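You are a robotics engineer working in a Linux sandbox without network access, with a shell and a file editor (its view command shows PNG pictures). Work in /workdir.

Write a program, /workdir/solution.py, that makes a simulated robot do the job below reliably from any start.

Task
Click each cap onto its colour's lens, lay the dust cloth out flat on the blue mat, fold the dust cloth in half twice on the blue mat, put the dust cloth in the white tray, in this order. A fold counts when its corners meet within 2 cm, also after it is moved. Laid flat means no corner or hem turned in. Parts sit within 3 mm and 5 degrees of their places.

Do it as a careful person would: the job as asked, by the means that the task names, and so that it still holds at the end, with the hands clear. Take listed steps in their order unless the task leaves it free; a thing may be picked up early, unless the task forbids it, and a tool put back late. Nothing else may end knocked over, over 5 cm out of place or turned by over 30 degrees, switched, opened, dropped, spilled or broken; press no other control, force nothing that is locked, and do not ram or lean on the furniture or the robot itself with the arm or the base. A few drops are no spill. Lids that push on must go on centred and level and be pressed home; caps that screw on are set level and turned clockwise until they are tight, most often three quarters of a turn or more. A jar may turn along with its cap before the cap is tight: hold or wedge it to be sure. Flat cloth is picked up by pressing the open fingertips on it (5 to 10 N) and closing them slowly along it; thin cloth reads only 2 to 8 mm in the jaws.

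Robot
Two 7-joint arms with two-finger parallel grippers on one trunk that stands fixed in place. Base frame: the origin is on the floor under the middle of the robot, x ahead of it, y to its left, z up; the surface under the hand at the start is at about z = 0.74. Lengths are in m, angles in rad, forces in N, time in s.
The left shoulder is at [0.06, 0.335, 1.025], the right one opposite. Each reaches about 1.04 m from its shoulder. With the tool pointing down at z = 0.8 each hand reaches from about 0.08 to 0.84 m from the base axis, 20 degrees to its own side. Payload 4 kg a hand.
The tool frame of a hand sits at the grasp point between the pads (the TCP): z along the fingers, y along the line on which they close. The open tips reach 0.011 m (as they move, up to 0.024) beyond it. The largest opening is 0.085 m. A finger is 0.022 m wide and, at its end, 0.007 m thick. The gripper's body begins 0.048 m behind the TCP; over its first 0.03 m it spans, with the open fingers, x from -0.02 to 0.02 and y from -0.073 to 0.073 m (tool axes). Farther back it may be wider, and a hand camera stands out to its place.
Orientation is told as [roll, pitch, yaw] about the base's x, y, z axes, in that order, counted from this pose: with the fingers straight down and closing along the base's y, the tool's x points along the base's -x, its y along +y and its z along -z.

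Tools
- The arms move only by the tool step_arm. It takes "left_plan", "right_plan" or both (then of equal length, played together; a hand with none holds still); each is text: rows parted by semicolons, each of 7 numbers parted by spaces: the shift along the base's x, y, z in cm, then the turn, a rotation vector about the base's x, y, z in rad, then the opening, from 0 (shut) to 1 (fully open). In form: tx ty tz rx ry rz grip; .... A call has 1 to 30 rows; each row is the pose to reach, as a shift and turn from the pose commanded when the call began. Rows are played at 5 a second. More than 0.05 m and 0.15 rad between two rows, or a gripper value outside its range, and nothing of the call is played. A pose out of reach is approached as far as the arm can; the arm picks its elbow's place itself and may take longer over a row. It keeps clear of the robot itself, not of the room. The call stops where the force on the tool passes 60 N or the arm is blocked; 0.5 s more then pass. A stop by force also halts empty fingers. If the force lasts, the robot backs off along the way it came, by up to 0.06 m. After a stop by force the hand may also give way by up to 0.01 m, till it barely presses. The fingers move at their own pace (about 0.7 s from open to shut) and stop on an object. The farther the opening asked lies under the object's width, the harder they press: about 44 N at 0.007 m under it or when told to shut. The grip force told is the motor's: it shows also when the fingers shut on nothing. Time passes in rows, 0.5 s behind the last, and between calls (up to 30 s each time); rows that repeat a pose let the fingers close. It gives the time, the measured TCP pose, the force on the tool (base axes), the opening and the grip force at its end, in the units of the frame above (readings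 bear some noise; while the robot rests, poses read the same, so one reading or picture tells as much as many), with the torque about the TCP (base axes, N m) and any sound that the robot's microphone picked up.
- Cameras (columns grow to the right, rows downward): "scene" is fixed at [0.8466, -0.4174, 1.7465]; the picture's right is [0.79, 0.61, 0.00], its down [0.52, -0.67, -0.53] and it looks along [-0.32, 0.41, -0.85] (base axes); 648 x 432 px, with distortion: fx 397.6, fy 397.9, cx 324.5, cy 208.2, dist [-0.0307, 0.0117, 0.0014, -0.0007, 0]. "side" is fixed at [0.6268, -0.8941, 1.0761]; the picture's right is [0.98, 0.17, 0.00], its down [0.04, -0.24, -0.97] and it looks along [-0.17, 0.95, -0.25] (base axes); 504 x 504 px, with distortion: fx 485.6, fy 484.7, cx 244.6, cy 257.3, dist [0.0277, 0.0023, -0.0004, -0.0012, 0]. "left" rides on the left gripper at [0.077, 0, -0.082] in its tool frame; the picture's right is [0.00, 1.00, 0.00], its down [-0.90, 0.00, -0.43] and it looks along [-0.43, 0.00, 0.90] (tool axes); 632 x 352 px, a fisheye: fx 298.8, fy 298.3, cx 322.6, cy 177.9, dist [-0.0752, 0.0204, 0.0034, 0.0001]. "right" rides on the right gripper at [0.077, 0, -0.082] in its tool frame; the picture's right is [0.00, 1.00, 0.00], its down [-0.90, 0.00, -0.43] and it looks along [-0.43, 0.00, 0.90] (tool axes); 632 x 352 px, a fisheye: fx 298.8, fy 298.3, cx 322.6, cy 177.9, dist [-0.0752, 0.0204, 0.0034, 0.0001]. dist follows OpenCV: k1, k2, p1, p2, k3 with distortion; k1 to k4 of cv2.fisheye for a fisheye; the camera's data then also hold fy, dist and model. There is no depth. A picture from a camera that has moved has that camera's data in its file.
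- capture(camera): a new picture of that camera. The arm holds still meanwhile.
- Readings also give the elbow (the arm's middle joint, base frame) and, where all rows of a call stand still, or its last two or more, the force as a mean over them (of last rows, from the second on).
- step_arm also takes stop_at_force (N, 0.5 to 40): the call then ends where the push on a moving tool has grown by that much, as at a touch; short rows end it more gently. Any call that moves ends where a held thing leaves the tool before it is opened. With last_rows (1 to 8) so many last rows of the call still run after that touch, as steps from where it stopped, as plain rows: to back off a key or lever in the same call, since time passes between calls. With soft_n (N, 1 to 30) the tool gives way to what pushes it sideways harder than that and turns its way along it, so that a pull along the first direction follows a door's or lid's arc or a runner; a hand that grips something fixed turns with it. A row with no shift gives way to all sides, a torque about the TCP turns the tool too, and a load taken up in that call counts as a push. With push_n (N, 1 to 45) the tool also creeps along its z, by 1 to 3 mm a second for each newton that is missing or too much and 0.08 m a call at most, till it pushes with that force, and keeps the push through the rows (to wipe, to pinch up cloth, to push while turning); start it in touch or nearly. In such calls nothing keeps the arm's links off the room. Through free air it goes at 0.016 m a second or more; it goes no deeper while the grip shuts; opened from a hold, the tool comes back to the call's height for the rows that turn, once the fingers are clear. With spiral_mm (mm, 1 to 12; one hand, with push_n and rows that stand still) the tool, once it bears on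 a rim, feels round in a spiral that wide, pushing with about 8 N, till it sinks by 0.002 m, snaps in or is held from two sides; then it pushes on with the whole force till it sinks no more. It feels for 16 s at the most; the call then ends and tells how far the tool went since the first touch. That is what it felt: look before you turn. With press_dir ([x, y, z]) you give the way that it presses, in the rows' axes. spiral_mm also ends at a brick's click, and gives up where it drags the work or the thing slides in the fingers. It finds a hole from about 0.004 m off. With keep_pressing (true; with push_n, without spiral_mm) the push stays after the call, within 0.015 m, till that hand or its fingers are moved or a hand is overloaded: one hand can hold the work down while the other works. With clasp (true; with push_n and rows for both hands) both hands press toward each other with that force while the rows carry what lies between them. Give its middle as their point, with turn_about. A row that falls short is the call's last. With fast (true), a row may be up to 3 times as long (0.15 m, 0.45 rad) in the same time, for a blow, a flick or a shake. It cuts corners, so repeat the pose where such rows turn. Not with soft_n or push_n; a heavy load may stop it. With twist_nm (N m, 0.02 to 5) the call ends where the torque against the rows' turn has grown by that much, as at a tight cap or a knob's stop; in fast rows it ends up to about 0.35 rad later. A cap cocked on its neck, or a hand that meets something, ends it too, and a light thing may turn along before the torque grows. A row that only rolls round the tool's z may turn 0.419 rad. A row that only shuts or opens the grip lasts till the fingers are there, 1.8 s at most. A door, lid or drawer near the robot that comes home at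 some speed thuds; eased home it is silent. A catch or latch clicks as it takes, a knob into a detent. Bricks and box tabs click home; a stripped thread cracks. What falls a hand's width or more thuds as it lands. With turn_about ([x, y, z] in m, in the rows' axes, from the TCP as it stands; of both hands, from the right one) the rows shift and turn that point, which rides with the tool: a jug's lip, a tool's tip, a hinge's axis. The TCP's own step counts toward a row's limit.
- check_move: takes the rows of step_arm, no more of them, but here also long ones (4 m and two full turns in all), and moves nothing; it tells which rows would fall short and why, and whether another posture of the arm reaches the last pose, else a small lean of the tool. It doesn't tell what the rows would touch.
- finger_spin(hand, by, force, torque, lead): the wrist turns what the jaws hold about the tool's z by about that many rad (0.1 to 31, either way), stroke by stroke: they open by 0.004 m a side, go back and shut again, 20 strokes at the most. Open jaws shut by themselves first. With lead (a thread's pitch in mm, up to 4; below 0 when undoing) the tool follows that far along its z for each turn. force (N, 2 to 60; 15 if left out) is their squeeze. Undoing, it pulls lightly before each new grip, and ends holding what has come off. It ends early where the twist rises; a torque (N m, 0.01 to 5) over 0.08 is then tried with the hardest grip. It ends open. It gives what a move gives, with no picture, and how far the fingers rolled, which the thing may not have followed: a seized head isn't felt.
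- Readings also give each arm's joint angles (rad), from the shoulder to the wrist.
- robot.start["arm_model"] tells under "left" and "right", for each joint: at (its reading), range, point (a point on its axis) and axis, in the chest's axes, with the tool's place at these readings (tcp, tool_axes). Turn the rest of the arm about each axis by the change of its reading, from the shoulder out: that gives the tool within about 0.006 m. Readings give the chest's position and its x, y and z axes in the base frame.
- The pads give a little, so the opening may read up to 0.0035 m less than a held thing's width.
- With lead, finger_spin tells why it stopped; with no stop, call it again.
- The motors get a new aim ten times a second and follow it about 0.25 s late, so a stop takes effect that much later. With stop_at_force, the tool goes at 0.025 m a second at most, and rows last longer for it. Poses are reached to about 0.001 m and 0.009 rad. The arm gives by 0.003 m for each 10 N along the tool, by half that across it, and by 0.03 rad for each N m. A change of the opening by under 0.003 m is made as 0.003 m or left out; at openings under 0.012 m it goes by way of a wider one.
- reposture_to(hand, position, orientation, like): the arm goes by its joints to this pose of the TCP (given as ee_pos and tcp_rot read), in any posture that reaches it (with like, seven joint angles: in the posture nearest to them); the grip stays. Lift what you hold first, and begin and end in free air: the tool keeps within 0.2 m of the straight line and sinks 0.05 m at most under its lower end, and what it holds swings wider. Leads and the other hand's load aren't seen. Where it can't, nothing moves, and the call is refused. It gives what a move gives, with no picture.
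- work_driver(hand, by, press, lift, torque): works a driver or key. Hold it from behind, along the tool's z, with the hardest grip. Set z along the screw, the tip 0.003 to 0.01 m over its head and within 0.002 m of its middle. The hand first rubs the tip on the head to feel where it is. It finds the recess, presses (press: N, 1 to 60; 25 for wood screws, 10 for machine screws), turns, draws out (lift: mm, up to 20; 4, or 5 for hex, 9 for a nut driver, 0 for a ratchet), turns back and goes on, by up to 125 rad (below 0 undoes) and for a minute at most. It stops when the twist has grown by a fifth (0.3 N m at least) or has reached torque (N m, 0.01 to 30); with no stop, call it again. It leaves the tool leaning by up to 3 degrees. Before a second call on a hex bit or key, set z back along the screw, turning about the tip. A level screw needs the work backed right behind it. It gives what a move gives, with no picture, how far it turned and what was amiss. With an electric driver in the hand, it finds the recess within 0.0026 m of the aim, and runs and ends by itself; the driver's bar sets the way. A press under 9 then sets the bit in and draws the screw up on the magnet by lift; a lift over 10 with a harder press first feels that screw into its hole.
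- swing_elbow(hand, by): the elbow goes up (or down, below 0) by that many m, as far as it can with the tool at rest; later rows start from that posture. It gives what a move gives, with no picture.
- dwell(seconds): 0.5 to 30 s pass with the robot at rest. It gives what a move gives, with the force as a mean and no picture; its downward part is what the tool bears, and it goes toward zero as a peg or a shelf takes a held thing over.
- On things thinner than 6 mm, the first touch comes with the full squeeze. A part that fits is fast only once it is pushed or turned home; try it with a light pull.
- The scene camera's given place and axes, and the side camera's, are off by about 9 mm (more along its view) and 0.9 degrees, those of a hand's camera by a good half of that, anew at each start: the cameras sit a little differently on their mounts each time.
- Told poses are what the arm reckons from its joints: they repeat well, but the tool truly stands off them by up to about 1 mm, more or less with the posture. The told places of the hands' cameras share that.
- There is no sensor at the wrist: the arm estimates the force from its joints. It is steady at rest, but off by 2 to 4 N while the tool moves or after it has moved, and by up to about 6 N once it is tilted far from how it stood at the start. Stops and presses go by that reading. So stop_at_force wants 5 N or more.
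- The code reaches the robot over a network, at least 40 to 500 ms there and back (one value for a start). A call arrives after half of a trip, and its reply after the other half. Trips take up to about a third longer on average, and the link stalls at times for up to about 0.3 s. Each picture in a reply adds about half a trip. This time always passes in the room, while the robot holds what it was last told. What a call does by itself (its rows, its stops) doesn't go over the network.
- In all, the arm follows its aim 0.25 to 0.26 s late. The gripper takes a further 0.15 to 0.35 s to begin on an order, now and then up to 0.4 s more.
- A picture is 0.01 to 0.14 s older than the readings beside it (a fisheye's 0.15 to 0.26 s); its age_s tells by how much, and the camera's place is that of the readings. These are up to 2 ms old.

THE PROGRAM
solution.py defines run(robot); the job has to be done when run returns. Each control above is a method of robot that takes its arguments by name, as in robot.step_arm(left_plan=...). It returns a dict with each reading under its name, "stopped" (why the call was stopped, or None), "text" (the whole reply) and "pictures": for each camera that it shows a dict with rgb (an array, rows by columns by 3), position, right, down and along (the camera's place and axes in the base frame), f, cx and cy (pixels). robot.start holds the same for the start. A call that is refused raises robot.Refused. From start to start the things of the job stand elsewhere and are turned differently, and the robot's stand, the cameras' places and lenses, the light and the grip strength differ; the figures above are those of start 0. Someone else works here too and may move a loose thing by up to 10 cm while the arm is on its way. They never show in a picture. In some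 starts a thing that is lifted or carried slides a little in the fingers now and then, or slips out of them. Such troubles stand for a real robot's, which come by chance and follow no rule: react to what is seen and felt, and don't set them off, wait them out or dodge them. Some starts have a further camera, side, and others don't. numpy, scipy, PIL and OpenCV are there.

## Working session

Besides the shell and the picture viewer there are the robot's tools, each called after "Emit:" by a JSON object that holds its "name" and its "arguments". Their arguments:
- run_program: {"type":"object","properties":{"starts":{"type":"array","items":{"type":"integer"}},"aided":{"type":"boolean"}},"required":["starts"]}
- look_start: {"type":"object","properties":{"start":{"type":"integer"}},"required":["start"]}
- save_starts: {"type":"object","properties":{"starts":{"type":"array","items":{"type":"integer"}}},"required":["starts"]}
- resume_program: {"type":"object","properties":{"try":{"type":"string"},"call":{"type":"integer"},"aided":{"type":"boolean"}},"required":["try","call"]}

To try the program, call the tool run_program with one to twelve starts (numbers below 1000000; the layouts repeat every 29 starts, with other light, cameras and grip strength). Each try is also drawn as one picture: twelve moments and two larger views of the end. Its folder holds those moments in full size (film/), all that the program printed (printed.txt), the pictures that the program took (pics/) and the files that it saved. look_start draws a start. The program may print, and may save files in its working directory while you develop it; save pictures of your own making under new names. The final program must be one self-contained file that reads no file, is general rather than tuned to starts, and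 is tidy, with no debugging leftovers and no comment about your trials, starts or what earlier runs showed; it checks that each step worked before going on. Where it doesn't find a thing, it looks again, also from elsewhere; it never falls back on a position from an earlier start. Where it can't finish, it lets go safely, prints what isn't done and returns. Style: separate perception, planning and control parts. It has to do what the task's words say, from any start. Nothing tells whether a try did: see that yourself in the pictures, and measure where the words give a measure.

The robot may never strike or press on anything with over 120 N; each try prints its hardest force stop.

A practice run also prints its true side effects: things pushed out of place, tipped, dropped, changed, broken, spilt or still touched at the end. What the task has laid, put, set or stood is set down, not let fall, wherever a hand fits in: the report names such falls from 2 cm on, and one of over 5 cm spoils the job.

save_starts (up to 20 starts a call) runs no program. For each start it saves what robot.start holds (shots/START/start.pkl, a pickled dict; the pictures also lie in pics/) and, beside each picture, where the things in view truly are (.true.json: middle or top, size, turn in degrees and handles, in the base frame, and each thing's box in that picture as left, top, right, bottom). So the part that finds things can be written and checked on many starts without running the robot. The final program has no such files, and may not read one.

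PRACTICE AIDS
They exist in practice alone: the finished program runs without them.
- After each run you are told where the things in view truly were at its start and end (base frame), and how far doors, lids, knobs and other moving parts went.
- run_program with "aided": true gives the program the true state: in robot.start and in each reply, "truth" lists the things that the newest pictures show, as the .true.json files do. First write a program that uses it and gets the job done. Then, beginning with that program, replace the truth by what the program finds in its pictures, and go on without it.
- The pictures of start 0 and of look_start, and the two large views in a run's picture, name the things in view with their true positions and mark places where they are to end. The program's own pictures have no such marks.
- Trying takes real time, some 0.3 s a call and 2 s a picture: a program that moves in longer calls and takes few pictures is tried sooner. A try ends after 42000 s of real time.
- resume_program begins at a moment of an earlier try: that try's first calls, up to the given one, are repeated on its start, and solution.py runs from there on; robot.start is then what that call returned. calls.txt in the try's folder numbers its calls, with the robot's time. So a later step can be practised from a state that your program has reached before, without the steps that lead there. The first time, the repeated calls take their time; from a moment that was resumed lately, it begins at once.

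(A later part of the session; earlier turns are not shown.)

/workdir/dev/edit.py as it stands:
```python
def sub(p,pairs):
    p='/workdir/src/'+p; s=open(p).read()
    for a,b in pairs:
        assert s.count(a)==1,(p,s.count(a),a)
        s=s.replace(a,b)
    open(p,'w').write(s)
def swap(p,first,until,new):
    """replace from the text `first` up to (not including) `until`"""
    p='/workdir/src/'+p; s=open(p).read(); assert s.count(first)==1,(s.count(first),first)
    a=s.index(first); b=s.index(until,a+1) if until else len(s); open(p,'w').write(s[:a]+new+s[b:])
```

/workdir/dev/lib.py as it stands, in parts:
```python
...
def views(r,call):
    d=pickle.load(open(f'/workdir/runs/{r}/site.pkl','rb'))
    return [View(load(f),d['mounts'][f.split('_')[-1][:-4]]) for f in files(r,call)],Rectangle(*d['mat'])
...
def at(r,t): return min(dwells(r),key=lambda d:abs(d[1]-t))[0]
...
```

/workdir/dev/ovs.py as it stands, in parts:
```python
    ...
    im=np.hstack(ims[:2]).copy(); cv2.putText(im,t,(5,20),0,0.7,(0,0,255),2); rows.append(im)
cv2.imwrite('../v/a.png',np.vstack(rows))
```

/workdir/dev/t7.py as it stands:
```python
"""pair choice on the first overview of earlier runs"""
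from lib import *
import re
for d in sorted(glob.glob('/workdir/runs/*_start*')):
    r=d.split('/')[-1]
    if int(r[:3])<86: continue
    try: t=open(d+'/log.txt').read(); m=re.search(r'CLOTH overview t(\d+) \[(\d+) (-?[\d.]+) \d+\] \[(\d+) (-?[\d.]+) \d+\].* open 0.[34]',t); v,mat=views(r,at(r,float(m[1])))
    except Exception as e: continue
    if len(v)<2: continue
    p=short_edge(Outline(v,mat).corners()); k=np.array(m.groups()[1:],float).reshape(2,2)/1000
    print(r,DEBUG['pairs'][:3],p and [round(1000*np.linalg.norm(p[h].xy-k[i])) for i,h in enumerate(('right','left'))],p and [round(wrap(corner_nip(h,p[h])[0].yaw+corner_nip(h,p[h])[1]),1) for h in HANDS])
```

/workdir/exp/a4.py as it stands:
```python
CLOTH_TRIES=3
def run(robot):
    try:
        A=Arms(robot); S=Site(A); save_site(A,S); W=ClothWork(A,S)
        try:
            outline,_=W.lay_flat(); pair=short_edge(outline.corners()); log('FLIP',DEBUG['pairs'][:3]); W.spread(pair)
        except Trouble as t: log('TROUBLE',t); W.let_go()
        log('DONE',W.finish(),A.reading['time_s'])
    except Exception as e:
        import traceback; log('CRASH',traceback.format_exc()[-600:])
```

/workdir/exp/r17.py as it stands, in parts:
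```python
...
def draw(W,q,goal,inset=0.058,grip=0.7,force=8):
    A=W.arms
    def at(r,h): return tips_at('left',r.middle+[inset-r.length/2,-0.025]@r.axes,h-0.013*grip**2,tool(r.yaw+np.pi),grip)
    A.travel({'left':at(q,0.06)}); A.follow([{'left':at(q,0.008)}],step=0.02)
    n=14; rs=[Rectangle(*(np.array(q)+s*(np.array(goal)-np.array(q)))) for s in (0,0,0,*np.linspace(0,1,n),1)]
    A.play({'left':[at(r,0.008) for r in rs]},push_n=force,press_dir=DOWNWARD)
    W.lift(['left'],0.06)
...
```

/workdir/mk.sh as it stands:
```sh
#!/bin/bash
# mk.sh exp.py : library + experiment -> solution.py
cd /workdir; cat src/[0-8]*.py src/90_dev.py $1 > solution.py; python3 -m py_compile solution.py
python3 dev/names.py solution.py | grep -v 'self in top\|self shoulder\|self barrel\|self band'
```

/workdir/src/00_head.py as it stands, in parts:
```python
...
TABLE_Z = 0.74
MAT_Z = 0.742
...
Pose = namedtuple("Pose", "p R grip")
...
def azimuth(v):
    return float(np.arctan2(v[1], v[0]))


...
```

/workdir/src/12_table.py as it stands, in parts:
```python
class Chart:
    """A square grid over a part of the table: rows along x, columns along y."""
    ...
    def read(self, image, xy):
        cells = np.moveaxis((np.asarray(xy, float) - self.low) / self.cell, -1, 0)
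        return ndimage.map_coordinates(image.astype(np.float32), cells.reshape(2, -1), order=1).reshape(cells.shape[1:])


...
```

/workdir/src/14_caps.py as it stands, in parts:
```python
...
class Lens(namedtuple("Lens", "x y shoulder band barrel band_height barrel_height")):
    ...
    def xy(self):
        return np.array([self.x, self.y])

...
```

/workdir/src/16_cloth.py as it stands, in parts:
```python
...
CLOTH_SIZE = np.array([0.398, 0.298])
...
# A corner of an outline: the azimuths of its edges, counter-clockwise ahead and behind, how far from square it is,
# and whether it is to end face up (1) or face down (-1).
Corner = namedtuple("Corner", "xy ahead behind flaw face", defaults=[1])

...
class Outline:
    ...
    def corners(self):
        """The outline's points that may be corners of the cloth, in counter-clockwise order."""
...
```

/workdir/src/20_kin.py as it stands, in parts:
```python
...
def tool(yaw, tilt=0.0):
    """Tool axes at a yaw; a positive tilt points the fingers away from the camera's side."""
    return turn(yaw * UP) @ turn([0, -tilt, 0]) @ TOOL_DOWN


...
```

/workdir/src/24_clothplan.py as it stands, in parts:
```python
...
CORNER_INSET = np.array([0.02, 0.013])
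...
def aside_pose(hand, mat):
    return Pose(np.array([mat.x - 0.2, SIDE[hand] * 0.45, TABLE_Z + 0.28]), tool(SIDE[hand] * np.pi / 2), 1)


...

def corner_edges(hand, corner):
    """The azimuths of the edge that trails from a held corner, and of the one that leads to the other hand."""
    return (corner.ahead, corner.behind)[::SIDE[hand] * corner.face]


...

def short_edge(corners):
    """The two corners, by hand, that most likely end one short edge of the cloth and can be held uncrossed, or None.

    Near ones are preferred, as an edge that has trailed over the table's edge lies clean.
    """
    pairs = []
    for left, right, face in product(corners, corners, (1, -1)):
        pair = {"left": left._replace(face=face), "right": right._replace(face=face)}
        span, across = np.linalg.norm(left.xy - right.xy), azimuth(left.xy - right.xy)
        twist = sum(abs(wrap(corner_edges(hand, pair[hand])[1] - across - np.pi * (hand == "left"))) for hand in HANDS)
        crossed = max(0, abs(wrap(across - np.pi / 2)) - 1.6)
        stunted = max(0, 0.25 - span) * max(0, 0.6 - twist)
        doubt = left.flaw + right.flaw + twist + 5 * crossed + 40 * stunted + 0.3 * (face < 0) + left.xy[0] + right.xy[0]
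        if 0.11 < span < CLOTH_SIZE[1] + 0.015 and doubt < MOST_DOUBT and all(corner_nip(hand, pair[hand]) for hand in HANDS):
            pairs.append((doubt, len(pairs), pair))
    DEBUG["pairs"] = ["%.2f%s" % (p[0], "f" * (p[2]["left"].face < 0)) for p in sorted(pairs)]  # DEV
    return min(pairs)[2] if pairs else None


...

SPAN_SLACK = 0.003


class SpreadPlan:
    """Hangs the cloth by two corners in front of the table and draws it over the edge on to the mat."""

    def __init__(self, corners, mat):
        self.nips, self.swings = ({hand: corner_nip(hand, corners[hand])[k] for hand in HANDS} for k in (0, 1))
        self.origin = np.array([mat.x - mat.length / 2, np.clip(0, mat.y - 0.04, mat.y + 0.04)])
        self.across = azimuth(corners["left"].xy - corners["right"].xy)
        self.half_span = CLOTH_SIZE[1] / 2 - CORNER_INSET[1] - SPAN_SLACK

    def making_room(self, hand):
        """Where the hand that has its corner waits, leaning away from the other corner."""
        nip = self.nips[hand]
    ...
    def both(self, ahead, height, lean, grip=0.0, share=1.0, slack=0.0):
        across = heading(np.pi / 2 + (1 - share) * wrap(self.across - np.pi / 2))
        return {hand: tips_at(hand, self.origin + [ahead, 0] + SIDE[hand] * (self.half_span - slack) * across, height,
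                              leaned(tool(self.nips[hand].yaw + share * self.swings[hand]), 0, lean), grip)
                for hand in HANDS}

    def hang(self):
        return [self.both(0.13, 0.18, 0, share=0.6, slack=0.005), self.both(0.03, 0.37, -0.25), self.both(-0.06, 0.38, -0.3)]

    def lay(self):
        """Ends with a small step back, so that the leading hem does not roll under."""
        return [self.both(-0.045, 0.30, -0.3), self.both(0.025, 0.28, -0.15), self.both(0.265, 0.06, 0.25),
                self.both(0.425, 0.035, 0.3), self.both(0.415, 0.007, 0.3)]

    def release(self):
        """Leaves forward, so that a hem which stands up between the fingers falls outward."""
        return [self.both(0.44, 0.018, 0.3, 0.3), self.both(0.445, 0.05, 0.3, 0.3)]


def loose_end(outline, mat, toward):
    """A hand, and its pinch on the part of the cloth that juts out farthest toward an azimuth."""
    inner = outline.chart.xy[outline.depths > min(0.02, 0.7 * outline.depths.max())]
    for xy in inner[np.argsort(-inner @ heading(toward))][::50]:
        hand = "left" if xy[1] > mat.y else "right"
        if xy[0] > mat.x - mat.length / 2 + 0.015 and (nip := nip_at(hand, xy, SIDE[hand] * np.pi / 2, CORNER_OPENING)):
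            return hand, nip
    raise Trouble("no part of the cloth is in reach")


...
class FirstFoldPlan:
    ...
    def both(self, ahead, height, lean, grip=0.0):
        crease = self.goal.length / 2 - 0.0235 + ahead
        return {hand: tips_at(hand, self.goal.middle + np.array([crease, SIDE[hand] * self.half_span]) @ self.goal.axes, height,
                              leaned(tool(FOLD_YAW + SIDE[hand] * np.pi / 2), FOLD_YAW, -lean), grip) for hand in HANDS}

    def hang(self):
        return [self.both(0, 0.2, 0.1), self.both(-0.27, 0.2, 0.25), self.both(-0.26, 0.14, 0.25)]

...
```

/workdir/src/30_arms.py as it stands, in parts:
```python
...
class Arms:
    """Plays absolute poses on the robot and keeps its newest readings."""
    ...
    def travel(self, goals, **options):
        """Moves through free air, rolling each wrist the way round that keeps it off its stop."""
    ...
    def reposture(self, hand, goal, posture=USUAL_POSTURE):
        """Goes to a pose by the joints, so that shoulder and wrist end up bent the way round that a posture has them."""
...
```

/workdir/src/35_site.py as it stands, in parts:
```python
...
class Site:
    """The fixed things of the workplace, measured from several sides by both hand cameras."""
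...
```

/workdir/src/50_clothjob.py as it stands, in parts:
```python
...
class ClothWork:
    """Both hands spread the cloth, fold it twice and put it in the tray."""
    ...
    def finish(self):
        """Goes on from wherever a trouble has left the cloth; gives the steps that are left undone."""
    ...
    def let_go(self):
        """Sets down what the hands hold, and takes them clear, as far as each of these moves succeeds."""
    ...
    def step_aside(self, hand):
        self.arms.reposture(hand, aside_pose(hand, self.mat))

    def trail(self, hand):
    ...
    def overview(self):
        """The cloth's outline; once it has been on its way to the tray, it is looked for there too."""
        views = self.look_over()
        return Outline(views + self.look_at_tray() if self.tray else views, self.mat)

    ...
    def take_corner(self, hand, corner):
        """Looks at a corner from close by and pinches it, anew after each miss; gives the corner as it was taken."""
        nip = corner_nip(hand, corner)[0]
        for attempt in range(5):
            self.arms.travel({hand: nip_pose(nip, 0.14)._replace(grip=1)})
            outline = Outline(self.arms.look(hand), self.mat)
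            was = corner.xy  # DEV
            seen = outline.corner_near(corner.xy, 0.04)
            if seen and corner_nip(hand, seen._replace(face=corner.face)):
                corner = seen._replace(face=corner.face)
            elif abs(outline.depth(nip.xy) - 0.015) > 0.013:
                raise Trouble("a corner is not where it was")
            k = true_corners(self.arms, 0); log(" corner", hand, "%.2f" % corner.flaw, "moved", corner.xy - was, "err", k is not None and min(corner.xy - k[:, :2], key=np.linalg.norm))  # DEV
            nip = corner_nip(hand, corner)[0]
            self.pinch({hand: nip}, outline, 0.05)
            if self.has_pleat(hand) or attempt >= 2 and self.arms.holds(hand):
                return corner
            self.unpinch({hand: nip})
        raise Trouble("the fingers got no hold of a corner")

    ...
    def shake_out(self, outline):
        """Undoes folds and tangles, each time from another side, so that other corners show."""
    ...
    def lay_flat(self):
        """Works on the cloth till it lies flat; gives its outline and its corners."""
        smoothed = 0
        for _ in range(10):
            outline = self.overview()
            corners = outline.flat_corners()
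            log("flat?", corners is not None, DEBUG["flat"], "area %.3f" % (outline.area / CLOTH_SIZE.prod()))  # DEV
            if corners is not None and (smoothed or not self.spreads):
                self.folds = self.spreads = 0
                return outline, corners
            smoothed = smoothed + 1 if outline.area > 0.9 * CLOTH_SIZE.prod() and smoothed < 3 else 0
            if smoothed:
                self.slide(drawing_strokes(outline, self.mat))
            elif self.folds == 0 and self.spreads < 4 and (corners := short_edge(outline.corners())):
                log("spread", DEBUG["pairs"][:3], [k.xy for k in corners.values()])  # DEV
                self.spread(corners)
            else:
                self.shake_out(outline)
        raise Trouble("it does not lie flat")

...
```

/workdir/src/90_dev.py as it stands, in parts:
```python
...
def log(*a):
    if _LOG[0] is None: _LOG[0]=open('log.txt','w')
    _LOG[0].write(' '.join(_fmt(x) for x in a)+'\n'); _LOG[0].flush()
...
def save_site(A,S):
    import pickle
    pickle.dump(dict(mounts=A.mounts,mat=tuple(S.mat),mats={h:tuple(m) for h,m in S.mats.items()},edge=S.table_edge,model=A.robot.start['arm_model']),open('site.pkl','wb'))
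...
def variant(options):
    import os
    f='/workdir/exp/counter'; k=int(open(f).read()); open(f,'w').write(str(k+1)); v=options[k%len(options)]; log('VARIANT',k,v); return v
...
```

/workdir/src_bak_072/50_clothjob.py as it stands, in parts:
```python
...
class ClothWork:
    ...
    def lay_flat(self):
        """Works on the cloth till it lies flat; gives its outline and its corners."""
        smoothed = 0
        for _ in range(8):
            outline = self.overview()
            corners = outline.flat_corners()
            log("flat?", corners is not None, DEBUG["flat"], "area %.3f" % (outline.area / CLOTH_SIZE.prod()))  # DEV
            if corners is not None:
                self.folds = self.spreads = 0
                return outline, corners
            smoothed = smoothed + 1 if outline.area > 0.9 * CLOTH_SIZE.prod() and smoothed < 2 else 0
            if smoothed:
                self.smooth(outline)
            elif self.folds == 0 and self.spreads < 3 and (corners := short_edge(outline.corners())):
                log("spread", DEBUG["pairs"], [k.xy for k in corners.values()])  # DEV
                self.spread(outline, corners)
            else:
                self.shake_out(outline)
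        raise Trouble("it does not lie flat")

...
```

```bash
cd /workdir; for s in 7 14 24; do grep -h -B3 "could not go on" runs/160_start$s/log.txt | grep STEP | cut -c1-330; done; sed -n 6,14p runs/160_start7/log.txt | cut -c1-250; grep -A8 FLIP runs/160_start21/log.txt | cut -c1-200; cd dev; cat > top2.py <<'E'
"""top2.py run:t ... : top views of the mat from the pictures at those times"""
from lib import *
ims=[]
for a in sys.argv[1:]:
    r,t=a.split(':'); r=r.replace('/','_start'); v,mat=views(r,at(r,float(t)))
    ch=Chart(mat.middle-[0.28,0.3],mat.middle+[0.28,0.3],0.0018); d=[ch.draw(x,x.rgb,MAT_Z) for x in v]
    im=d[0] if len(d)<2 else np.where((ch.xy[...,1:]>mat.y),d[0],d[1])
    im=np.uint8(im)[::-1,::-1,::-1].copy(); cv2.putText(im,a,(3,14),0,0.5,(0,0,0),1); ims.append(im[:311,:333])
ims+=[ims[0]*0]*(-len(ims)%4)
cv2.imwrite('../v/a.png',np.vstack([np.hstack(ims[i:i+4]) for i in range(0,len(ims),4)]))
E
python3 top2.py 160/1:174 160/14:151 160/24:179 160/27:150 160/1:190 160/1:209 160/7:82 160/7:166
```

```text
  STEP t=63.0  (left hand out of reach, approached as far as the arm can: row 13 (row 13: joint 6 at its end (1 is at the shoulder); short by 0.005 m and 0.017 rad)) l [0.487, 0.061, 1.1342] F[1.8, -1.1, -0.7] w0.0024 | r [0.4805, -0.2026, 1.1375] F[-0.4, 0.1, -2.1] w0.0024
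  STEP t=341.8 stopped in row 2 (left hand): the force on the tool changed by as much as was asked; the commanded pose now li  l [0.687, 0.1641, 0.7882] F[-2.0, -0.3, 1.5] w0.0383
  STEP t=346.7 stopped in row 1 (left hand): the force on the tool passed its limit at 60 N (the readings are from after the   l [0.6876, 0.1636, 0.7893] F[-0.3, -0.4, 2.4] w0.0024
  STEP t=811.4 stopped in row 12 (right hand): the force on the tool passed its limit at 88 N (the readings are from after th  r [0.9033, -0.2604, 0.9209] F[-1.1, -2.7, -5.6] w0.0853
  STEP t=968.0 stopped in row 12 (left hand): the force on the tool passed its limit at 76 N (the readings are from after the  l [0.9032, 0.1286, 0.9369] F[-8.3, 4.0, -6.2] w0.0851
 corner left 0.14 moved [-4.9 -5.0] err [-1.0 -0.2]
 pinch 0.000 ((l c1 w2.4 [10.4 8.9 11.3]))
 span 0.1297 ([-4.0 -4.2 2.1] [2.6 2.7 0.9])
  STEP t=63.0  (left hand out of reach, approached as far as the arm can: row 13 (row 13: joint 6 at its end (1 is at the shoulder); short by 0.005 m and 0.017 rad)) l [0.487, 0.061, 1.1342] F[1.8, -1.1, -0.7] w0.0024 | r [0.4805, -0.2026, 1.1375] F[
TROUBLE an arm could not go on
  STEP t=65.0  (right hand out of reach, approached as far as the arm can: row 3 (row 3: joint 6 at its end (1 is at the shoulder); short by 0.02 m and 0.0 rad)) r [0.4869, -0.203, 1.1612] F[0.3, -0.8, -2.0] w0.0251
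straighten 68.5000 [-0.984, 0.557, -1.141, 1.532, 0.511, 1.382, 1.377]
 CLOTH overview t82 [694 -64 746] [818 105 743] [660 -155 743] [478 -146 743] 20:97 open 0.47 top 0.781
flat? False (- - - -) area 0.465
FLIP (1.51f 2.11 4.24)
 corner right 0.20 moved [1.7 -0.4] err [1.3 1.3]
 pinch 0.000 ((r c3 w2.5 [-13.9 0.4 14.9]))
TROUBLE a corner is not where it was
straighten 135.3000 [-0.981, 0.557, -1.141, 1.529, 0.513, 1.386, 1.372]
straighten 138.0000 [-0.986, 0.557, -1.141, 1.531, 0.511, 1.382, 1.375]
 CLOTH overview t142 [826 -164 743] [837 124 743] [438 132 743] [437 -158 744]  open 1.00 top 0.752
flat? False (0.24 0.24 0.07 0.32 [386 292] 0.0120) area 0.990
 slide (([822 112] [57 15.9]) ([813 -149] [67 -3.5]))
```

View /workdir/v/a.png

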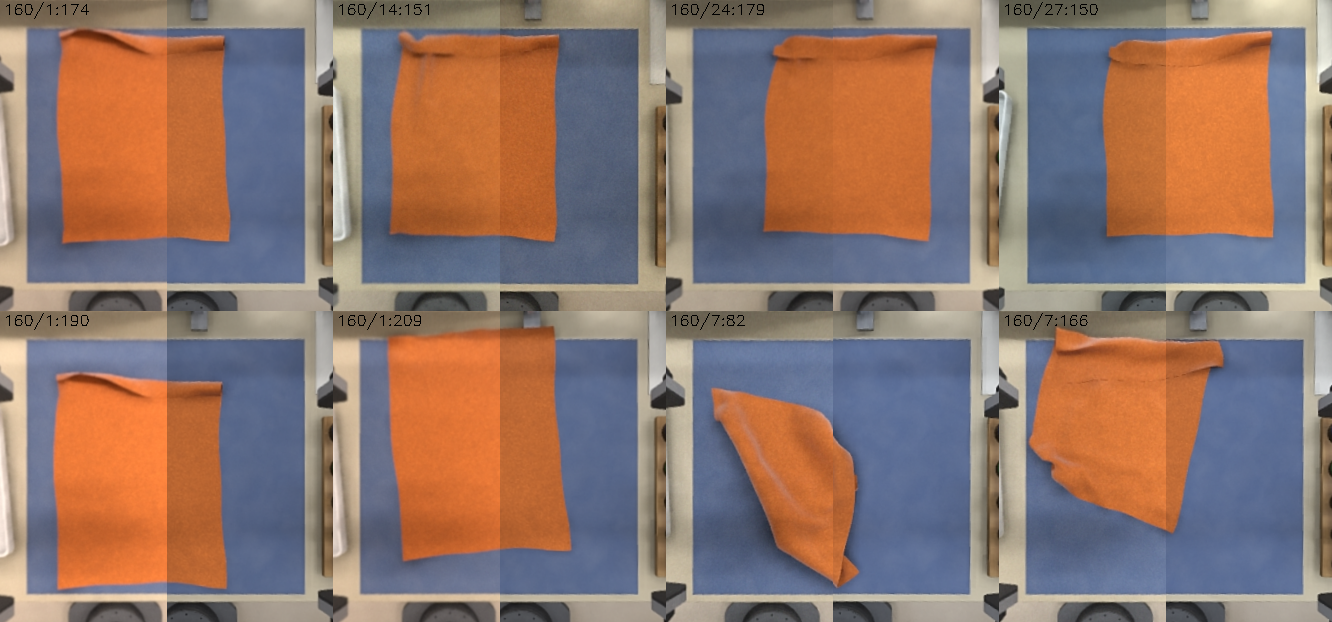

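```bash
cd /workdir; grep "overview\|^spread\|TROUBLE\|STEP" runs/160_start27/log.txt | grep -v "changed by as much\|GAP" | cut -c1-170 | sed 's/CLOTH overview//' | tail -n +8 | head -40; grep -h -A12 "^spread" runs/091_start5/log.txt | head -14 | cut -c1-200
```

```text
  t241 [776 -101 744] [773 179 756] [458 202 743] [456 -95 743]  open 0.92 top 0.770
  t258 [856 -95 745] [853 193 757] [543 205 743] [545 -91 743]  open 0.92 top 0.763
  t274 [770 -91 744] [766 195 757] [456 211 743] [456 -87 743]  open 0.90 top 0.763
spread (1.91f 2.18) ([455 213] [456 -88])
  t326 [522 -88 751] [538 207 753] [854 197 756] [866 -95 744]  open 0.90 top 0.765
  t340 [457 -93 747] [456 206 750] [779 212 759] [805 -79 744]  open 0.91 top 0.766
  t355 [526 -81 748] [535 217 751] [868 217 752] [865 -80 745]  open 0.93 top 0.758
  t369 [458 -77 748] [458 222 750] [792 230 753] [796 -67 745]  open 0.93 top 0.759
spread (1.76f 1.92 4.41) ([451 224] [453 -78])
  t425 [849 -96 746] [842 189 745] [526 215 743] [519 -86 743]  open 0.93 top 0.764
TROUBLE it does not lie flat
  t456 [784 -93 746] [774 195 745] [456 209 743] [457 -91 743]  open 0.93 top 0.764
  t473 [860 -83 743] [857 208 745] [542 224 743] [537 -75 743]  open 0.92 top 0.760
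  t488 [781 -81 743] [774 210 745] [458 224 743] [455 -74 743]  open 0.93 top 0.760
  t503 [863 -74 743] [861 221 745] [544 239 743] [536 -60 743]  open 0.93 top 0.760
  t530 [561 58 743] [723 202 748] [655 12.0 746] [805 -133 749]  open 0.41 top 0.781
spread (3.12f 3.43f 3.45f) ([660 205] [559 59])
  t590 [879 -89 752] [847 162 744] [612 276 743] [550 -16.0 743]  open 0.87 top 0.768
spread (1.99f 4.19f) ([611 279] [550 -16.2])
  t641 [522 -92 749] [533 205 743] [873 195 745] [868 -97 745]  open 0.91 top 0.759
  t656 [458 -98 745] [456 202 743] [799 208 745] [807 -86 745]  open 0.93 top 0.759
  t670 [528 -96 746] [527 203 743] [865 209 745] [866 -87 745]  open 0.93 top 0.757
  t685 [458 -90 745] [459 210 743] [797 212 745] [795 -83 745]  open 0.93 top 0.758
spread (1.76f 1.98 4.43) ([457 211] [453 -90])
TROUBLE it does not lie flat
  t754 [852 -101 750] [846 187 747] [527 208 743] [522 -91 743]  open 0.92 top 0.765
  t770 [785 -95 750] [777 196 746] [458 208 743] [457 -90 743]  open 0.93 top 0.764
  t786 [861 -90 747] [852 207 745] [546 233 743] [529 -63 743]  open 0.93 top 0.758
  t802 [792 -77 747] [764 219 746] [457 228 743] [457 -70 743]  open 0.91 top 0.758
spread (1.55f 2.21 4.46) ([454 229] [456 -71])
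  t854 [530 -116 743] [526 181 743] [865 190 751] [869 -99 745]  open 0.93 top 0.766
  t868 [455 -109 743] [456 191 743] [801 196 745] [796 -99 745]  open 0.94 top 0.760
  t885 [521 -104 743] [525 196 743] [863 194 745] [857 -100 745]  open 0.95 top 0.754
  t901 [456 -102 743] [453 198 743] [791 205 745] [793 -88 745]  open 0.94 top 0.754
  t932 [591 -4.0 743] [594 137 743] [796 318 746] [748 96 771]  open 0.46 top 0.784
spread (3.87 4.12) ([756 88] [590 -5.2])
  t1010 [874 -99 744] [657 -99 743] [600 209 745] [865 174 743]  open 0.65 top 0.782
spread (3.09 3.39f 3.78f) ([884 -105] [647 -106])
TROUBLE a corner is not where it was
spread (1.1700 4.7600 5.0100) ([683 -213] [526 -261])
 corner right 0.13 moved [1.9 0.7] err [0.6 1.4]
 pinch 0.000 ((r c0 w2.0 [-14.2 1.8 7.1]))
 corner left 0.21 moved [-3.3 0.6] err [-0.6 1.6]
 pinch 0.017 ((l c1 w2.0 [-7.5 7.5 13.9]))
TROUBLE it has left the fingers
 CLOTH then t58 [363 123 903] [442 107 1088] [317 58 777] [448 79 744]  open 0.13 top 1.129
  STEP t=60.1  (right hand out of reach, approached as far as the arm can: row 4 (row 4: joint 6 at its end (1 is at the shoulder); short by 0.004 m and 0.0 rad)) r [0.4541, -0.1498, 1.1671] F[0.1, -0
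straighten 63.9000 [-0.983, 0.557, -1.141, 1.531, 0.513, 1.386, 1.37]
DONE False
```

View /workdir/runs/160_start27/film.png

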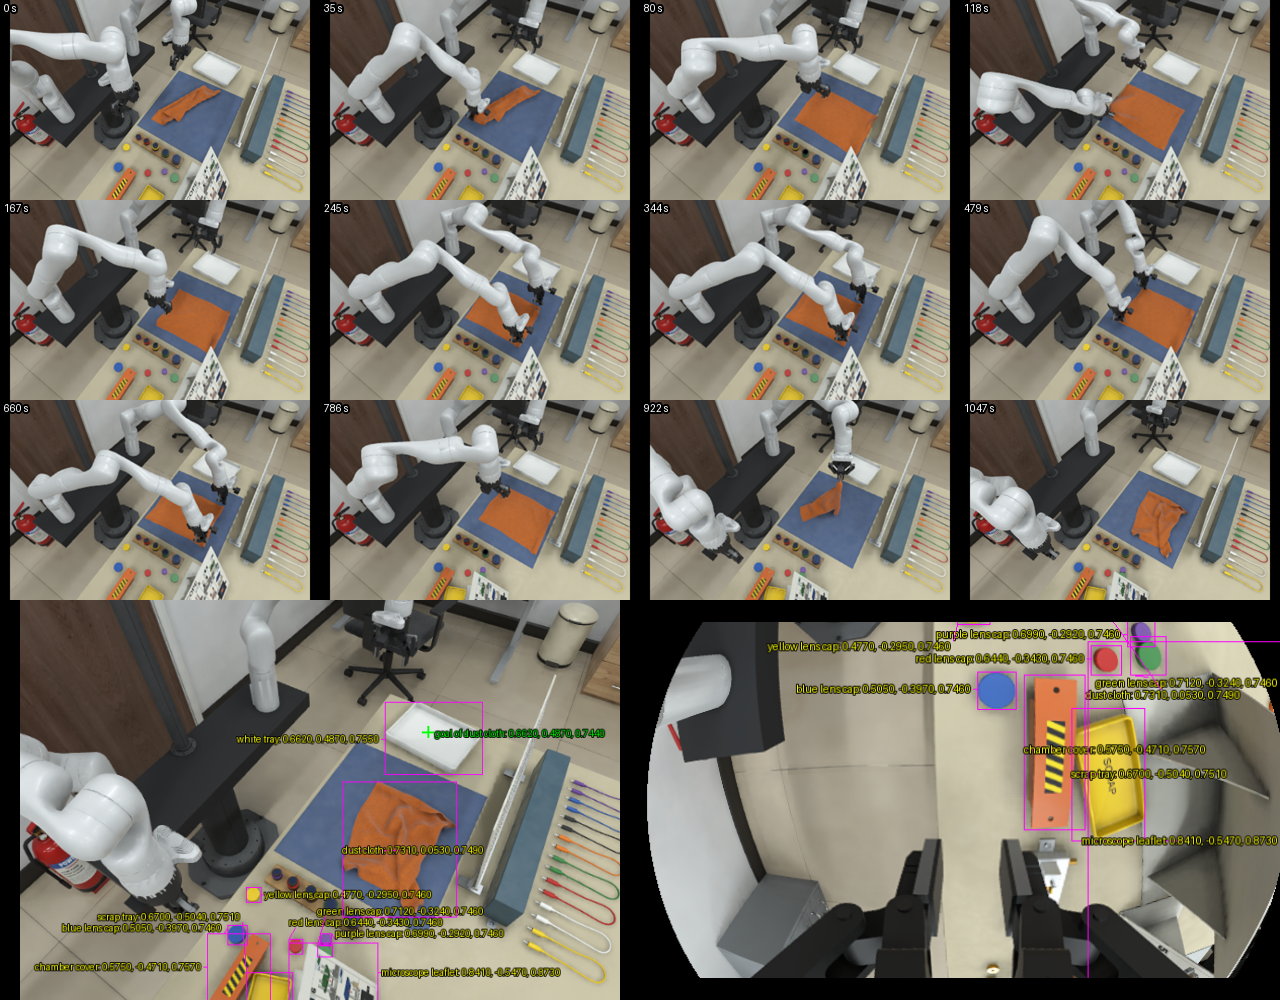

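```bash
cd /workdir/dev && python3 - <<'E'
from edit import *
import re
for f in ('16_cloth.py','24_clothplan.py','50_clothjob.py'):
    p='/workdir/src/'+f; s=open(p).read()
    s=s.replace('corner.face','corner.way').replace('face=corner','way=corner').replace('flaw face"','flaw way"').replace('face=face','way=way').replace('right, face in','right, way in').replace('(face < 0)','(way < 0)').replace('].face <','].way <')
    open(p,'w').write(s)
sub('16_cloth.py',[('# and whether it is to end face up (1) or face down (-1).','# and whether it is to lead the cloth away from the robot (1) or toward it (-1).')])
swap('24_clothplan.py','    def hang(self):\n        return [self.both(0.13','def loose_end','''    def hang(self):
        return [self.both(0.13, 0.18, 0, share=0.6, slack=0.005), *(self.both(*stop) for stop in self.stops[:2])]

    def lay(self):
        """Ends with a small step back, so that the leading hem does not roll under."""
        return [self.both(*stop) for stop in self.stops[2:]]

    def release(self):
        """Leaves onward, so that a hem which stands up between the fingers falls outward."""
        ahead, _, lean = self.stops[-1]
        return [self.both(ahead + self.way * onward, height, lean, 0.3) for onward, height in ((0.025, 0.018), (0.03, 0.05))]


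''')
sub('24_clothplan.py',[
('''SPAN_SLACK = 0.003
''','''SPAN_SLACK = 0.003
# The held edge's stops (ahead of the mat's front, height, lean) on its way from the robot (1) or toward it (-1).
SPREAD_STOPS = {
    1: [(0.03, 0.36, -0.2), (-0.045, 0.36, -0.25), (-0.045, 0.3, -0.3), (0.025, 0.28, -0.15),
        (0.265, 0.06, 0.25), (0.425, 0.035, 0.3), (0.415, 0.007, 0.3)],
    -1: [(0.2, 0.4, 0.2), (0.4, 0.42, 0.7), (0.41, 0.37, 0.7), (0.36, 0.31, 0.6),
         (0.14, 0.06, 0.1), (0, 0.035, -0.25), (0.015, 0.007, -0.25)]}
'''),
('''    """Hangs the cloth by two corners in front of the table and draws it over the edge on to the mat."""''',
 '''    """Hangs the cloth by two corners and draws it on to the mat: over the table's edge, or from the far side."""'''),
('''        self.half_span = CLOTH_SIZE[1] / 2 - CORNER_INSET[1] - SPAN_SLACK
''','''        self.half_span = CLOTH_SIZE[1] / 2 - CORNER_INSET[1] - SPAN_SLACK
        self.way = corners["left"].way
        self.stops = SPREAD_STOPS[self.way]
'''),
('''def corner_edges(''','''def workable(mat, xy):
    """Whether a hand can come down on a place, clear of the table's edge, the lenses and what stands behind the mat."""
    return -mat.length / 2 < xy[0] - mat.x < mat.length / 2 - 0.045 and xy[1] > mat.y - mat.width / 2


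def corner_edges('''),
('''def short_edge(corners):''','''def short_edge(outline, mat):'''),
('''    pairs = []
    for left, right''','''    corners = [corner for corner in outline.corners() if workable(mat, corner.xy)]
    pairs = []
    for left, right'''),
('''        if xy[0] > mat.x - mat.length / 2 + 0.015 and (nip''','''        if workable(mat, xy - 0.02) and workable(mat, xy) and (nip'''),
])
sub('50_clothjob.py',[
('short_edge(outline.corners())','short_edge(outline, self.mat)'),
('and smoothed < 3 else','and smoothed < 2 else'),
('''        self.arms.reposture(hand, aside_pose(hand, self.mat))
''','''        """Comes back from among the tall things first, as a move by the joints may swing wide."""
        pose = self.arms.pose(hand)
        if pose.p[0] > self.mat.x - 0.1:
            self.arms.travel({hand: Pose(np.array([self.mat.x - 0.15, pose.p[1], TABLE_Z + 0.28]), tool(azimuth(-pose.R[:, 0])), 1)})
        self.arms.reposture(hand, aside_pose(hand, self.mat))
''')])
E
cd /workdir; sed -i 's/short_edge(outline.corners())/short_edge(outline,W.mat)/' exp/a4.py; sed -i 's/short_edge(Outline(v,mat).corners())/short_edge(Outline(v,mat),mat)/' dev/t7.py; ./mk.sh exp/a4.py; grep -n "face" src/*.py | cut -c1-140; python3 dev/sum.py 160 | grep -A1 "^ 21\|^  1"; grep "seen\|released" runs/160_start{1,21}/log.txt | cut -c1-150; grep -A12 "flat? True" runs/160_start1/log.txt | tail -13 | cut -c1-200
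```

```text
src/20_kin.py:102:    """How far a pose rolls the wrist from its stop (0 to 2 pi), where the camera faces the raised elbow."""
  1 caps | spreads 1 slides 4 | half 21:26 30:12 | before [1.0 -1.0] [0.0 9.0] [-2.0 -7.0] max 18 | end [-140 -14.1] [-145 -2.6] [-134 -11.7] max 145 | () 386.3000
 14 caps | spreads 8 slides 15 | half | before | end | (folding the cloth putting the cloth in the tray) 824.8000
--
 21 caps | spreads 1 slides 2 | half 21:2 30:6 | before [-2.0 -0.1] [-0.8 -4.1] [6.2 -3.6] max 11 | end [-0.1 -2.0] [1.8 -9.1] [7.9 -3.2] max 11 | () 294.1000
       a corner is not where it was x1
runs/160_start1/log.txt:  seen (None [-30 -6.5]) [-13.1 24] [6.9 -93] [12.9 -88] [-13.1 16.2]
runs/160_start1/log.txt:  seen ([1.7 -15.0] [0.9 -5.6]) [-6.6 -0.8] [7.4 -40] [10.4 -33] [-6.6 -7.8]
runs/160_start1/log.txt:  released [-1.0 2.0] [-0.0 1.0] [-1.0 11.0] [-3.0 -5.0]
runs/160_start21/log.txt:  seen ([4.5 -7.1] [-13.1 -2.2]) [-8.5 12.7] [4.5 -89] [7.5 -89] [-1.5 9.7]
runs/160_start21/log.txt:  seen ([3.2 0.2] [-4.2 -2.9]) [-5.7 4.1] [7.0 -37] [9.9 -36] [1.5 1.7]
runs/160_start21/log.txt:  released [-2.5 9.1] [-4.5 8.9] [-3.0 5.0] [3.9 5.9]
flat? True (0.13 0.16 0.11 0.26 [397 296] -0.0082) area 1.030
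 pinch 0.000 ((l c2 w2.9 [-10.7 -173 3.8]) (r c3 w2.5 [-22 173 9.3]))
 off left 0.0019 (0.1835 -0.1873)
 off right 0.0013 (0.1824 -0.1798)
 CLOTH half t262 [497 -181 747] [394 101 733] 21:26 30:12 open 0.53 top 0.769
half [530 -0.7 393 200 303] True ([1.3 4.8] [-4.1 -1.5 -0.1 2.8 3.9] 510)
straighten 269.3000 [0.635, 0.433, -0.691, 2.234, -1.33, -0.888, -0.764]
 scoop overhang 0.0366 (r c2 w2.9 [-15.5 0.4 -16.6])
  seen (None [-30 -6.5]) [-13.1 24] [6.9 -93] [12.9 -88] [-13.1 16.2]
  seen ([1.7 -15.0] [0.9 -5.6]) [-6.6 -0.8] [7.4 -40] [10.4 -33] [-6.6 -7.8]
 CLOTH overview t307 [451 -133 743] [452 -132 758] 10:15 20:9 21:18 30:7 31:16 32:16 open 0.28 top 0.782
  released [-1.0 2.0] [-0.0 1.0] [-1.0 11.0] [-3.0 -5.0]
tray left [640 331 91 265 215] 1.0000 None
```

```bash
cd /workdir && cat > exp/a4.py <<'E'
CLOTH_TRIES=3
def run(robot):
    try:
        A=Arms(robot); S=Site(A); save_site(A,S); W=ClothWork(A,S)
        try:
            W.shakes=variant([0,1,2,3,4,5]); W.shake_out(W.overview())
        except Trouble as t: log('TROUBLE',t); W.let_go()
        log('DONE',W.finish(),A.reading['time_s'])
    except Exception as e:
        import traceback; log('CRASH',traceback.format_exc()[-600:])
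E
./mk.sh exp/a4.py
```

```text
(no output)
```

Emit:
{"name": "run_program", "arguments": {"starts": [1,7,14,24,27,12], "aided": true}}

```text
start 1: the program ran to its end; ended at 448 s after 207 calls; force stops 0; side effects: none; picture: runs/161_start1/film.png
truly, at the start (base frame, m): purple lens cap middle [0.628, -0.434, 0.746], turned 169.0 degrees; red lens cap middle [0.605, -0.488, 0.746], turned 172.0 degrees; yellow lens cap middle [0.453, -0.407, 0.746], turned 108.0 degrees; green lens cap middle [0.717, -0.48, 0.746], turned 87.0 degrees; blue lens cap middle [0.522, -0.451, 0.746], turned 7.0 degrees; dust cloth middle [0.711, -0.026, 0.751], its own corners [[0.548, -0.199, 0.743], [0.708, -0.161, 0.743], [0.881, 0.137, 0.761], [0.736, 0.1, 0.743]], 39% lying open; blue mat top [0.675, -0.06, 0.742], turned -90.0 degrees; white tray top [0.643, 0.329, 0.744], turned -85.0 degrees; chamber cover middle [0.58, -0.62, 0.757], turned -90.0 degrees
truly, at the end (base frame, m): purple lens cap middle [0.628, -0.434, 0.746], turned 169.0 degrees; red lens cap middle [0.605, -0.488, 0.746], turned 172.0 degrees; yellow lens cap middle [0.453, -0.407, 0.746], turned 108.0 degrees; green lens cap middle [0.717, -0.48, 0.746], turned 87.0 degrees; blue lens cap middle [0.522, -0.451, 0.746], turned 7.0 degrees; dust cloth middle [0.638, 0.332, 0.748], its own corners [[0.53, 0.387, 0.747], [0.533, 0.387, 0.749], [0.535, 0.382, 0.752], [0.534, 0.383, 0.745]], 27% lying open; blue mat top [0.675, -0.06, 0.742], turned -90.0 degrees; white tray top [0.639, 0.331, 0.744], turned -84.0 degrees; chamber cover middle [0.58, -0.62, 0.757], turned -90.0 degrees; white tray middle [0.639, 0.331, 0.755], turned -84.0 degrees; scrap tray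 middle [0.72, -0.62, 0.751], turned -90.0 degrees
cloth: the fingers missed the middle of an edge
cloth: the fingers did not get all four corners
cloth: the second fold is askew

start 7: the program ran to its end; ended at 309 s after 170 calls; force stops 0; side effects: none; picture: runs/161_start7/film.png
truly, at the start (base frame, m): purple lens cap middle [0.68, -0.535, 0.746], turned -69.0 degrees; red lens cap middle [0.608, -0.531, 0.746], turned 180.0 degrees; yellow lens cap middle [0.454, -0.494, 0.746], turned 151.0 degrees; green lens cap middle [0.766, -0.503, 0.746], turned -88.0 degrees; blue lens cap middle [0.524, -0.535, 0.746], turned -81.0 degrees; dust cloth middle [0.64, -0.094, 0.751], its own corners [[0.561, -0.318, 0.743], [0.692, -0.219, 0.743], [0.725, 0.125, 0.762], [0.61, 0.031, 0.743]], 39% lying open; blue mat top [0.675, -0.11, 0.742], turned -90.0 degrees; white tray top [0.675, 0.291, 0.744], turned -87.0 degrees; chamber cover middle [0.58, -0.67, 0.757], turned -90.0 degrees; scrap tray middle [0.72, -0.67, 0.751], turned -90.0 degrees
truly, at the end (base frame, m): purple lens cap middle [0.68, -0.535, 0.746], turned -69.0 degrees; red lens cap middle [0.608, -0.531, 0.746], turned 180.0 degrees; yellow lens cap middle [0.454, -0.494, 0.746], turned 151.0 degrees; green lens cap middle [0.766, -0.503, 0.746], turned -88.0 degrees; blue lens cap middle [0.524, -0.535, 0.746], turned -81.0 degrees; dust cloth middle [0.719, -0.013, 0.754], its own corners [[0.654, 0.012, 0.767], [0.603, -0.075, 0.752], [0.713, -0.195, 0.743], [0.654, 0.028, 0.756]], 34% lying open; blue mat top [0.675, -0.11, 0.742], turned -90.0 degrees; white tray top [0.675, 0.291, 0.744], turned -87.0 degrees; white tray middle [0.675, 0.291, 0.755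], turned -87.0 degrees; chamber cover middle [0.58, -0.67, 0.757], turned -90.0 degrees; orange patch plug middle [1.137, 0.109, 0.746], turned 90.0 degrees; orange patch plug middle [1.137, 0.069, 0.746], turned 90.0 degrees; black patch plug middle [1.137, 0.147, 0.746], turned 90.0 degrees; green patch plug middle [1.137, 0.031, 0.746], turned 90.0 degrees; black patch plug middle [1.137, 0.187, 0.746], turned 90.0 degrees; green patch plug middle [1.137, -0.009, 0.746], turned 90.0 degrees
cloth: an arm could not go on
cloth: the hands would meet
cloth: the hands would meet

start 14: the program ran to its end; ended at 415 s after 200 calls; force stops 0; side effects: none; picture: runs/161_start14/film.png
truly, at the start (base frame, m): purple lens cap middle [0.658, -0.553, 0.746], turned -27.0 degrees; red lens cap middle [0.624, -0.489, 0.746], turned -94.0 degrees; yellow lens cap middle [0.485, -0.549, 0.746], turned 66.0 degrees; green lens cap middle [0.723, -0.531, 0.746], turned 39.0 degrees; blue lens cap middle [0.567, -0.509, 0.746], turned -86.0 degrees; dust cloth middle [0.622, -0.125, 0.751], its own corners [[0.536, -0.346, 0.743], [0.671, -0.251, 0.743], [0.716, 0.092, 0.761], [0.597, 0.001, 0.743]], 39% lying open; blue mat top [0.675, -0.11, 0.742], turned -90.0 degrees; white tray top [0.654, 0.273, 0.744], turned -86.0 degrees; chamber cover middle [0.58, -0.67, 0.757], turned -90.0 degrees; scrap tray middle [0.72, -0.67, 0.751], turned -90.0 degrees
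truly, at the end (base frame, m): purple lens cap middle [0.658, -0.553, 0.746], turned -27.0 degrees; red lens cap middle [0.624, -0.489, 0.746], turned -94.0 degrees; yellow lens cap middle [0.485, -0.549, 0.746], turned 66.0 degrees; green lens cap middle [0.723, -0.531, 0.746], turned 39.0 degrees; blue lens cap middle [0.567, -0.509, 0.746], turned -86.0 degrees; dust cloth middle [0.714, -0.04, 0.751], its own corners [[0.628, -0.063, 0.745], [0.77, 0.082, 0.761], [0.576, -0.087, 0.752], [0.713, -0.161, 0.744]], 40% lying open; blue mat top [0.675, -0.11, 0.742], turned -90.0 degrees; white tray top [0.654, 0.273, 0.744], turned -86.0 degrees; white tray middle [0.654, 0.273, 0.755], turned -86.0 degrees
cloth: it has been moved
cloth: the hands would meet
cloth: the hands would meet

start 24: the program ran to its end; ended at 423 s after 194 calls; force stops 0; side effects: none; picture: runs/161_start24/film.png
truly, at the start (base frame, m): purple lens cap middle [0.737, -0.281, 0.746], turned 178.0 degrees; red lens cap middle [0.675, -0.32, 0.746], turned 43.0 degrees; yellow lens cap middle [0.489, -0.391, 0.746], turned 9.0 degrees; green lens cap middle [0.75, -0.342, 0.746], turned 60.0 degrees; blue lens cap middle [0.565, -0.327, 0.746], turned 80.0 degrees; dust cloth middle [0.715, 0.074, 0.751], its own corners [[0.553, -0.098, 0.743], [0.712, -0.061, 0.743], [0.885, 0.237, 0.761], [0.74, 0.2, 0.743]], 39% lying open; blue mat top [0.675, 0.09, 0.742], turned -90.0 degrees; white tray top [0.649, 0.489, 0.744], turned -89.0 degrees; chamber cover middle [0.58, -0.47, 0.757], turned -90.0 degrees; white tray middle [0.649, 0.489, 0.755], turned -89.0 degrees; scrap tray middle [0.72, -0.47, 0.751], turned -90.0 degrees
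truly, at the end (base frame, m): purple lens cap middle [0.737, -0.281, 0.746], turned 178.0 degrees; red lens cap middle [0.675, -0.32, 0.746], turned 43.0 degrees; yellow lens cap middle [0.489, -0.391, 0.746], turned 9.0 degrees; green lens cap middle [0.75, -0.342, 0.746], turned 60.0 degrees; blue lens cap middle [0.565, -0.327, 0.746], turned 80.0 degrees; dust cloth middle [0.638, 0.486, 0.753], its own corners [[0.54, 0.549, 0.745], [0.541, 0.538, 0.751], [0.536, 0.548, 0.749], [0.541, 0.541, 0.747]], 26% lying open; blue mat top [0.675, 0.09, 0.742], turned -90.0 degrees; white tray top [0.649, 0.489, 0.744], turned -89.0 degrees; chamber cover middle [0.58, -0.47, 0.757], turned -90.0 degrees; white tray middle [0.649, 0.489, 0.755], turned -89.0 degrees; scrap tray middle [0.72, -0.47, 0.751], turned -90.0 degrees

start 27: the program ran to its end; ended at 118 s after 66 calls; force stops 0; side effects: lc cloth is still touched; picture: runs/161_start27/film.png
truly, at the start (base frame, m): purple lens cap middle [0.71, -0.295, 0.746], turned 78.0 degrees; red lens cap middle [0.644, -0.343, 0.746], turned -46.0 degrees; yellow lens cap middle [0.477, -0.295, 0.746], turned 17.0 degrees; green lens cap middle [0.766, -0.296, 0.746], turned -117.0 degrees; blue lens cap middle [0.505, -0.397, 0.746], turned -24.0 degrees; dust cloth middle [0.619, 0.116, 0.751], its own corners [[0.493, -0.085, 0.743], [0.639, -0.018, 0.743], [0.752, 0.31, 0.761], [0.619, 0.244, 0.743]], 39% lying open; blue mat top [0.675, 0.09, 0.742], turned -90.0 degrees; white tray top [0.662, 0.487, 0.744], turned -97.0 degrees; chamber cover middle [0.58, -0.47, 0.757], turned -90.0 degrees; white tray middle [0.662, 0.487, 0.755], turned -97.0 degrees
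truly, at the end (base frame, m): purple lens cap middle [0.71, -0.295, 0.746], turned 78.0 degrees; red lens cap middle [0.644, -0.343, 0.746], turned -46.0 degrees; yellow lens cap middle [0.477, -0.295, 0.746], turned 17.0 degrees; green lens cap middle [0.766, -0.296, 0.746], turned -117.0 degrees; blue lens cap middle [0.505, -0.397, 0.746], turned -24.0 degrees; dust cloth middle [0.71, 0.046, 0.773], its own corners [[0.785, -0.177, 0.75], [0.685, 0.084, 0.743], [0.626, 0.149, 0.845], [0.596, 0.104, 0.775]], 30% lying open; blue mat top [0.675, 0.09, 0.742], turned -90.0 degrees; white tray top [0.662, 0.487, 0.744], turned -97.0 degrees; white tray middle [0.662, 0.487, 0.755], turned -97.0 degrees
cloth: the hands would meet
cloth: the hands would meet
cloth: the hands would meet

start 12: the program ran to its end; ended at 351 s after 182 calls; force stops 0; side effects: none; picture: runs/161_start12/film.png
truly, at the start (base frame, m): purple lens cap middle [0.64, -0.492, 0.746], turned 77.0 degrees; red lens cap middle [0.678, -0.404, 0.746], turned 83.0 degrees; yellow lens cap middle [0.484, -0.451, 0.746], turned 12.0 degrees; green lens cap middle [0.744, -0.415, 0.746], turned -23.0 degrees; blue lens cap middle [0.585, -0.412, 0.746], turned -113.0 degrees; dust cloth middle [0.727, -0.045, 0.751], its own corners [[0.62, -0.258, 0.743], [0.764, -0.175, 0.743], [0.842, 0.159, 0.762], [0.714, 0.082, 0.743]], 39% lying open; blue mat top [0.675, -0.01, 0.742], turned -90.0 degrees; white tray top [0.64, 0.403, 0.744], turned -91.0 degrees; chamber cover middle [0.58, -0.57, 0.757], turned -90.0 degrees; scrap tray middle [0.72, -0.57, 0.751], turned -90.0 degrees
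truly, at the end (base frame, m): purple lens cap middle [0.64, -0.492, 0.746], turned 77.0 degrees; red lens cap middle [0.678, -0.404, 0.746], turned 83.0 degrees; yellow lens cap middle [0.484, -0.451, 0.746], turned 12.0 degrees; green lens cap middle [0.744, -0.415, 0.746], turned -23.0 degrees; blue lens cap middle [0.585, -0.412, 0.746], turned -113.0 degrees; dust cloth middle [0.745, 0.059, 0.76], its own corners [[0.713, -0.094, 0.753], [0.697, 0.036, 0.754], [0.777, 0.211, 0.743], [0.781, 0.14, 0.743]], 29% lying open; blue mat top [0.675, -0.01, 0.742], turned -90.0 degrees; white tray top [0.64, 0.403, 0.744], turned -91.0 degrees; chamber cover middle [0.58, -0.57, 0.757], turned -90.0 degrees; white tray middle [0.64, 0.403, 0.755], turned -91.0 degrees; orange patch plug middle [1.137, 0.209, 0.746], turned 90.0 degrees; orange patch plug middle [1.137, 0.169, 0.746], turned 90.0 degrees; black patch plug middle [1.137, 0.247, 0.746], turned 90.0 degrees; green patch plug middle [1.137, 0.131, 0.746], turned 90.0 degrees; scrap tray middle [0.72, -0.57, 0.751], turned -90.0 degrees; black patch plug middle [1.137, 0.287, 0.746], turned 90.0 degrees
cloth: the hands would meet
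cloth: the fingers closed on nothing
cloth: the hands would meet
```

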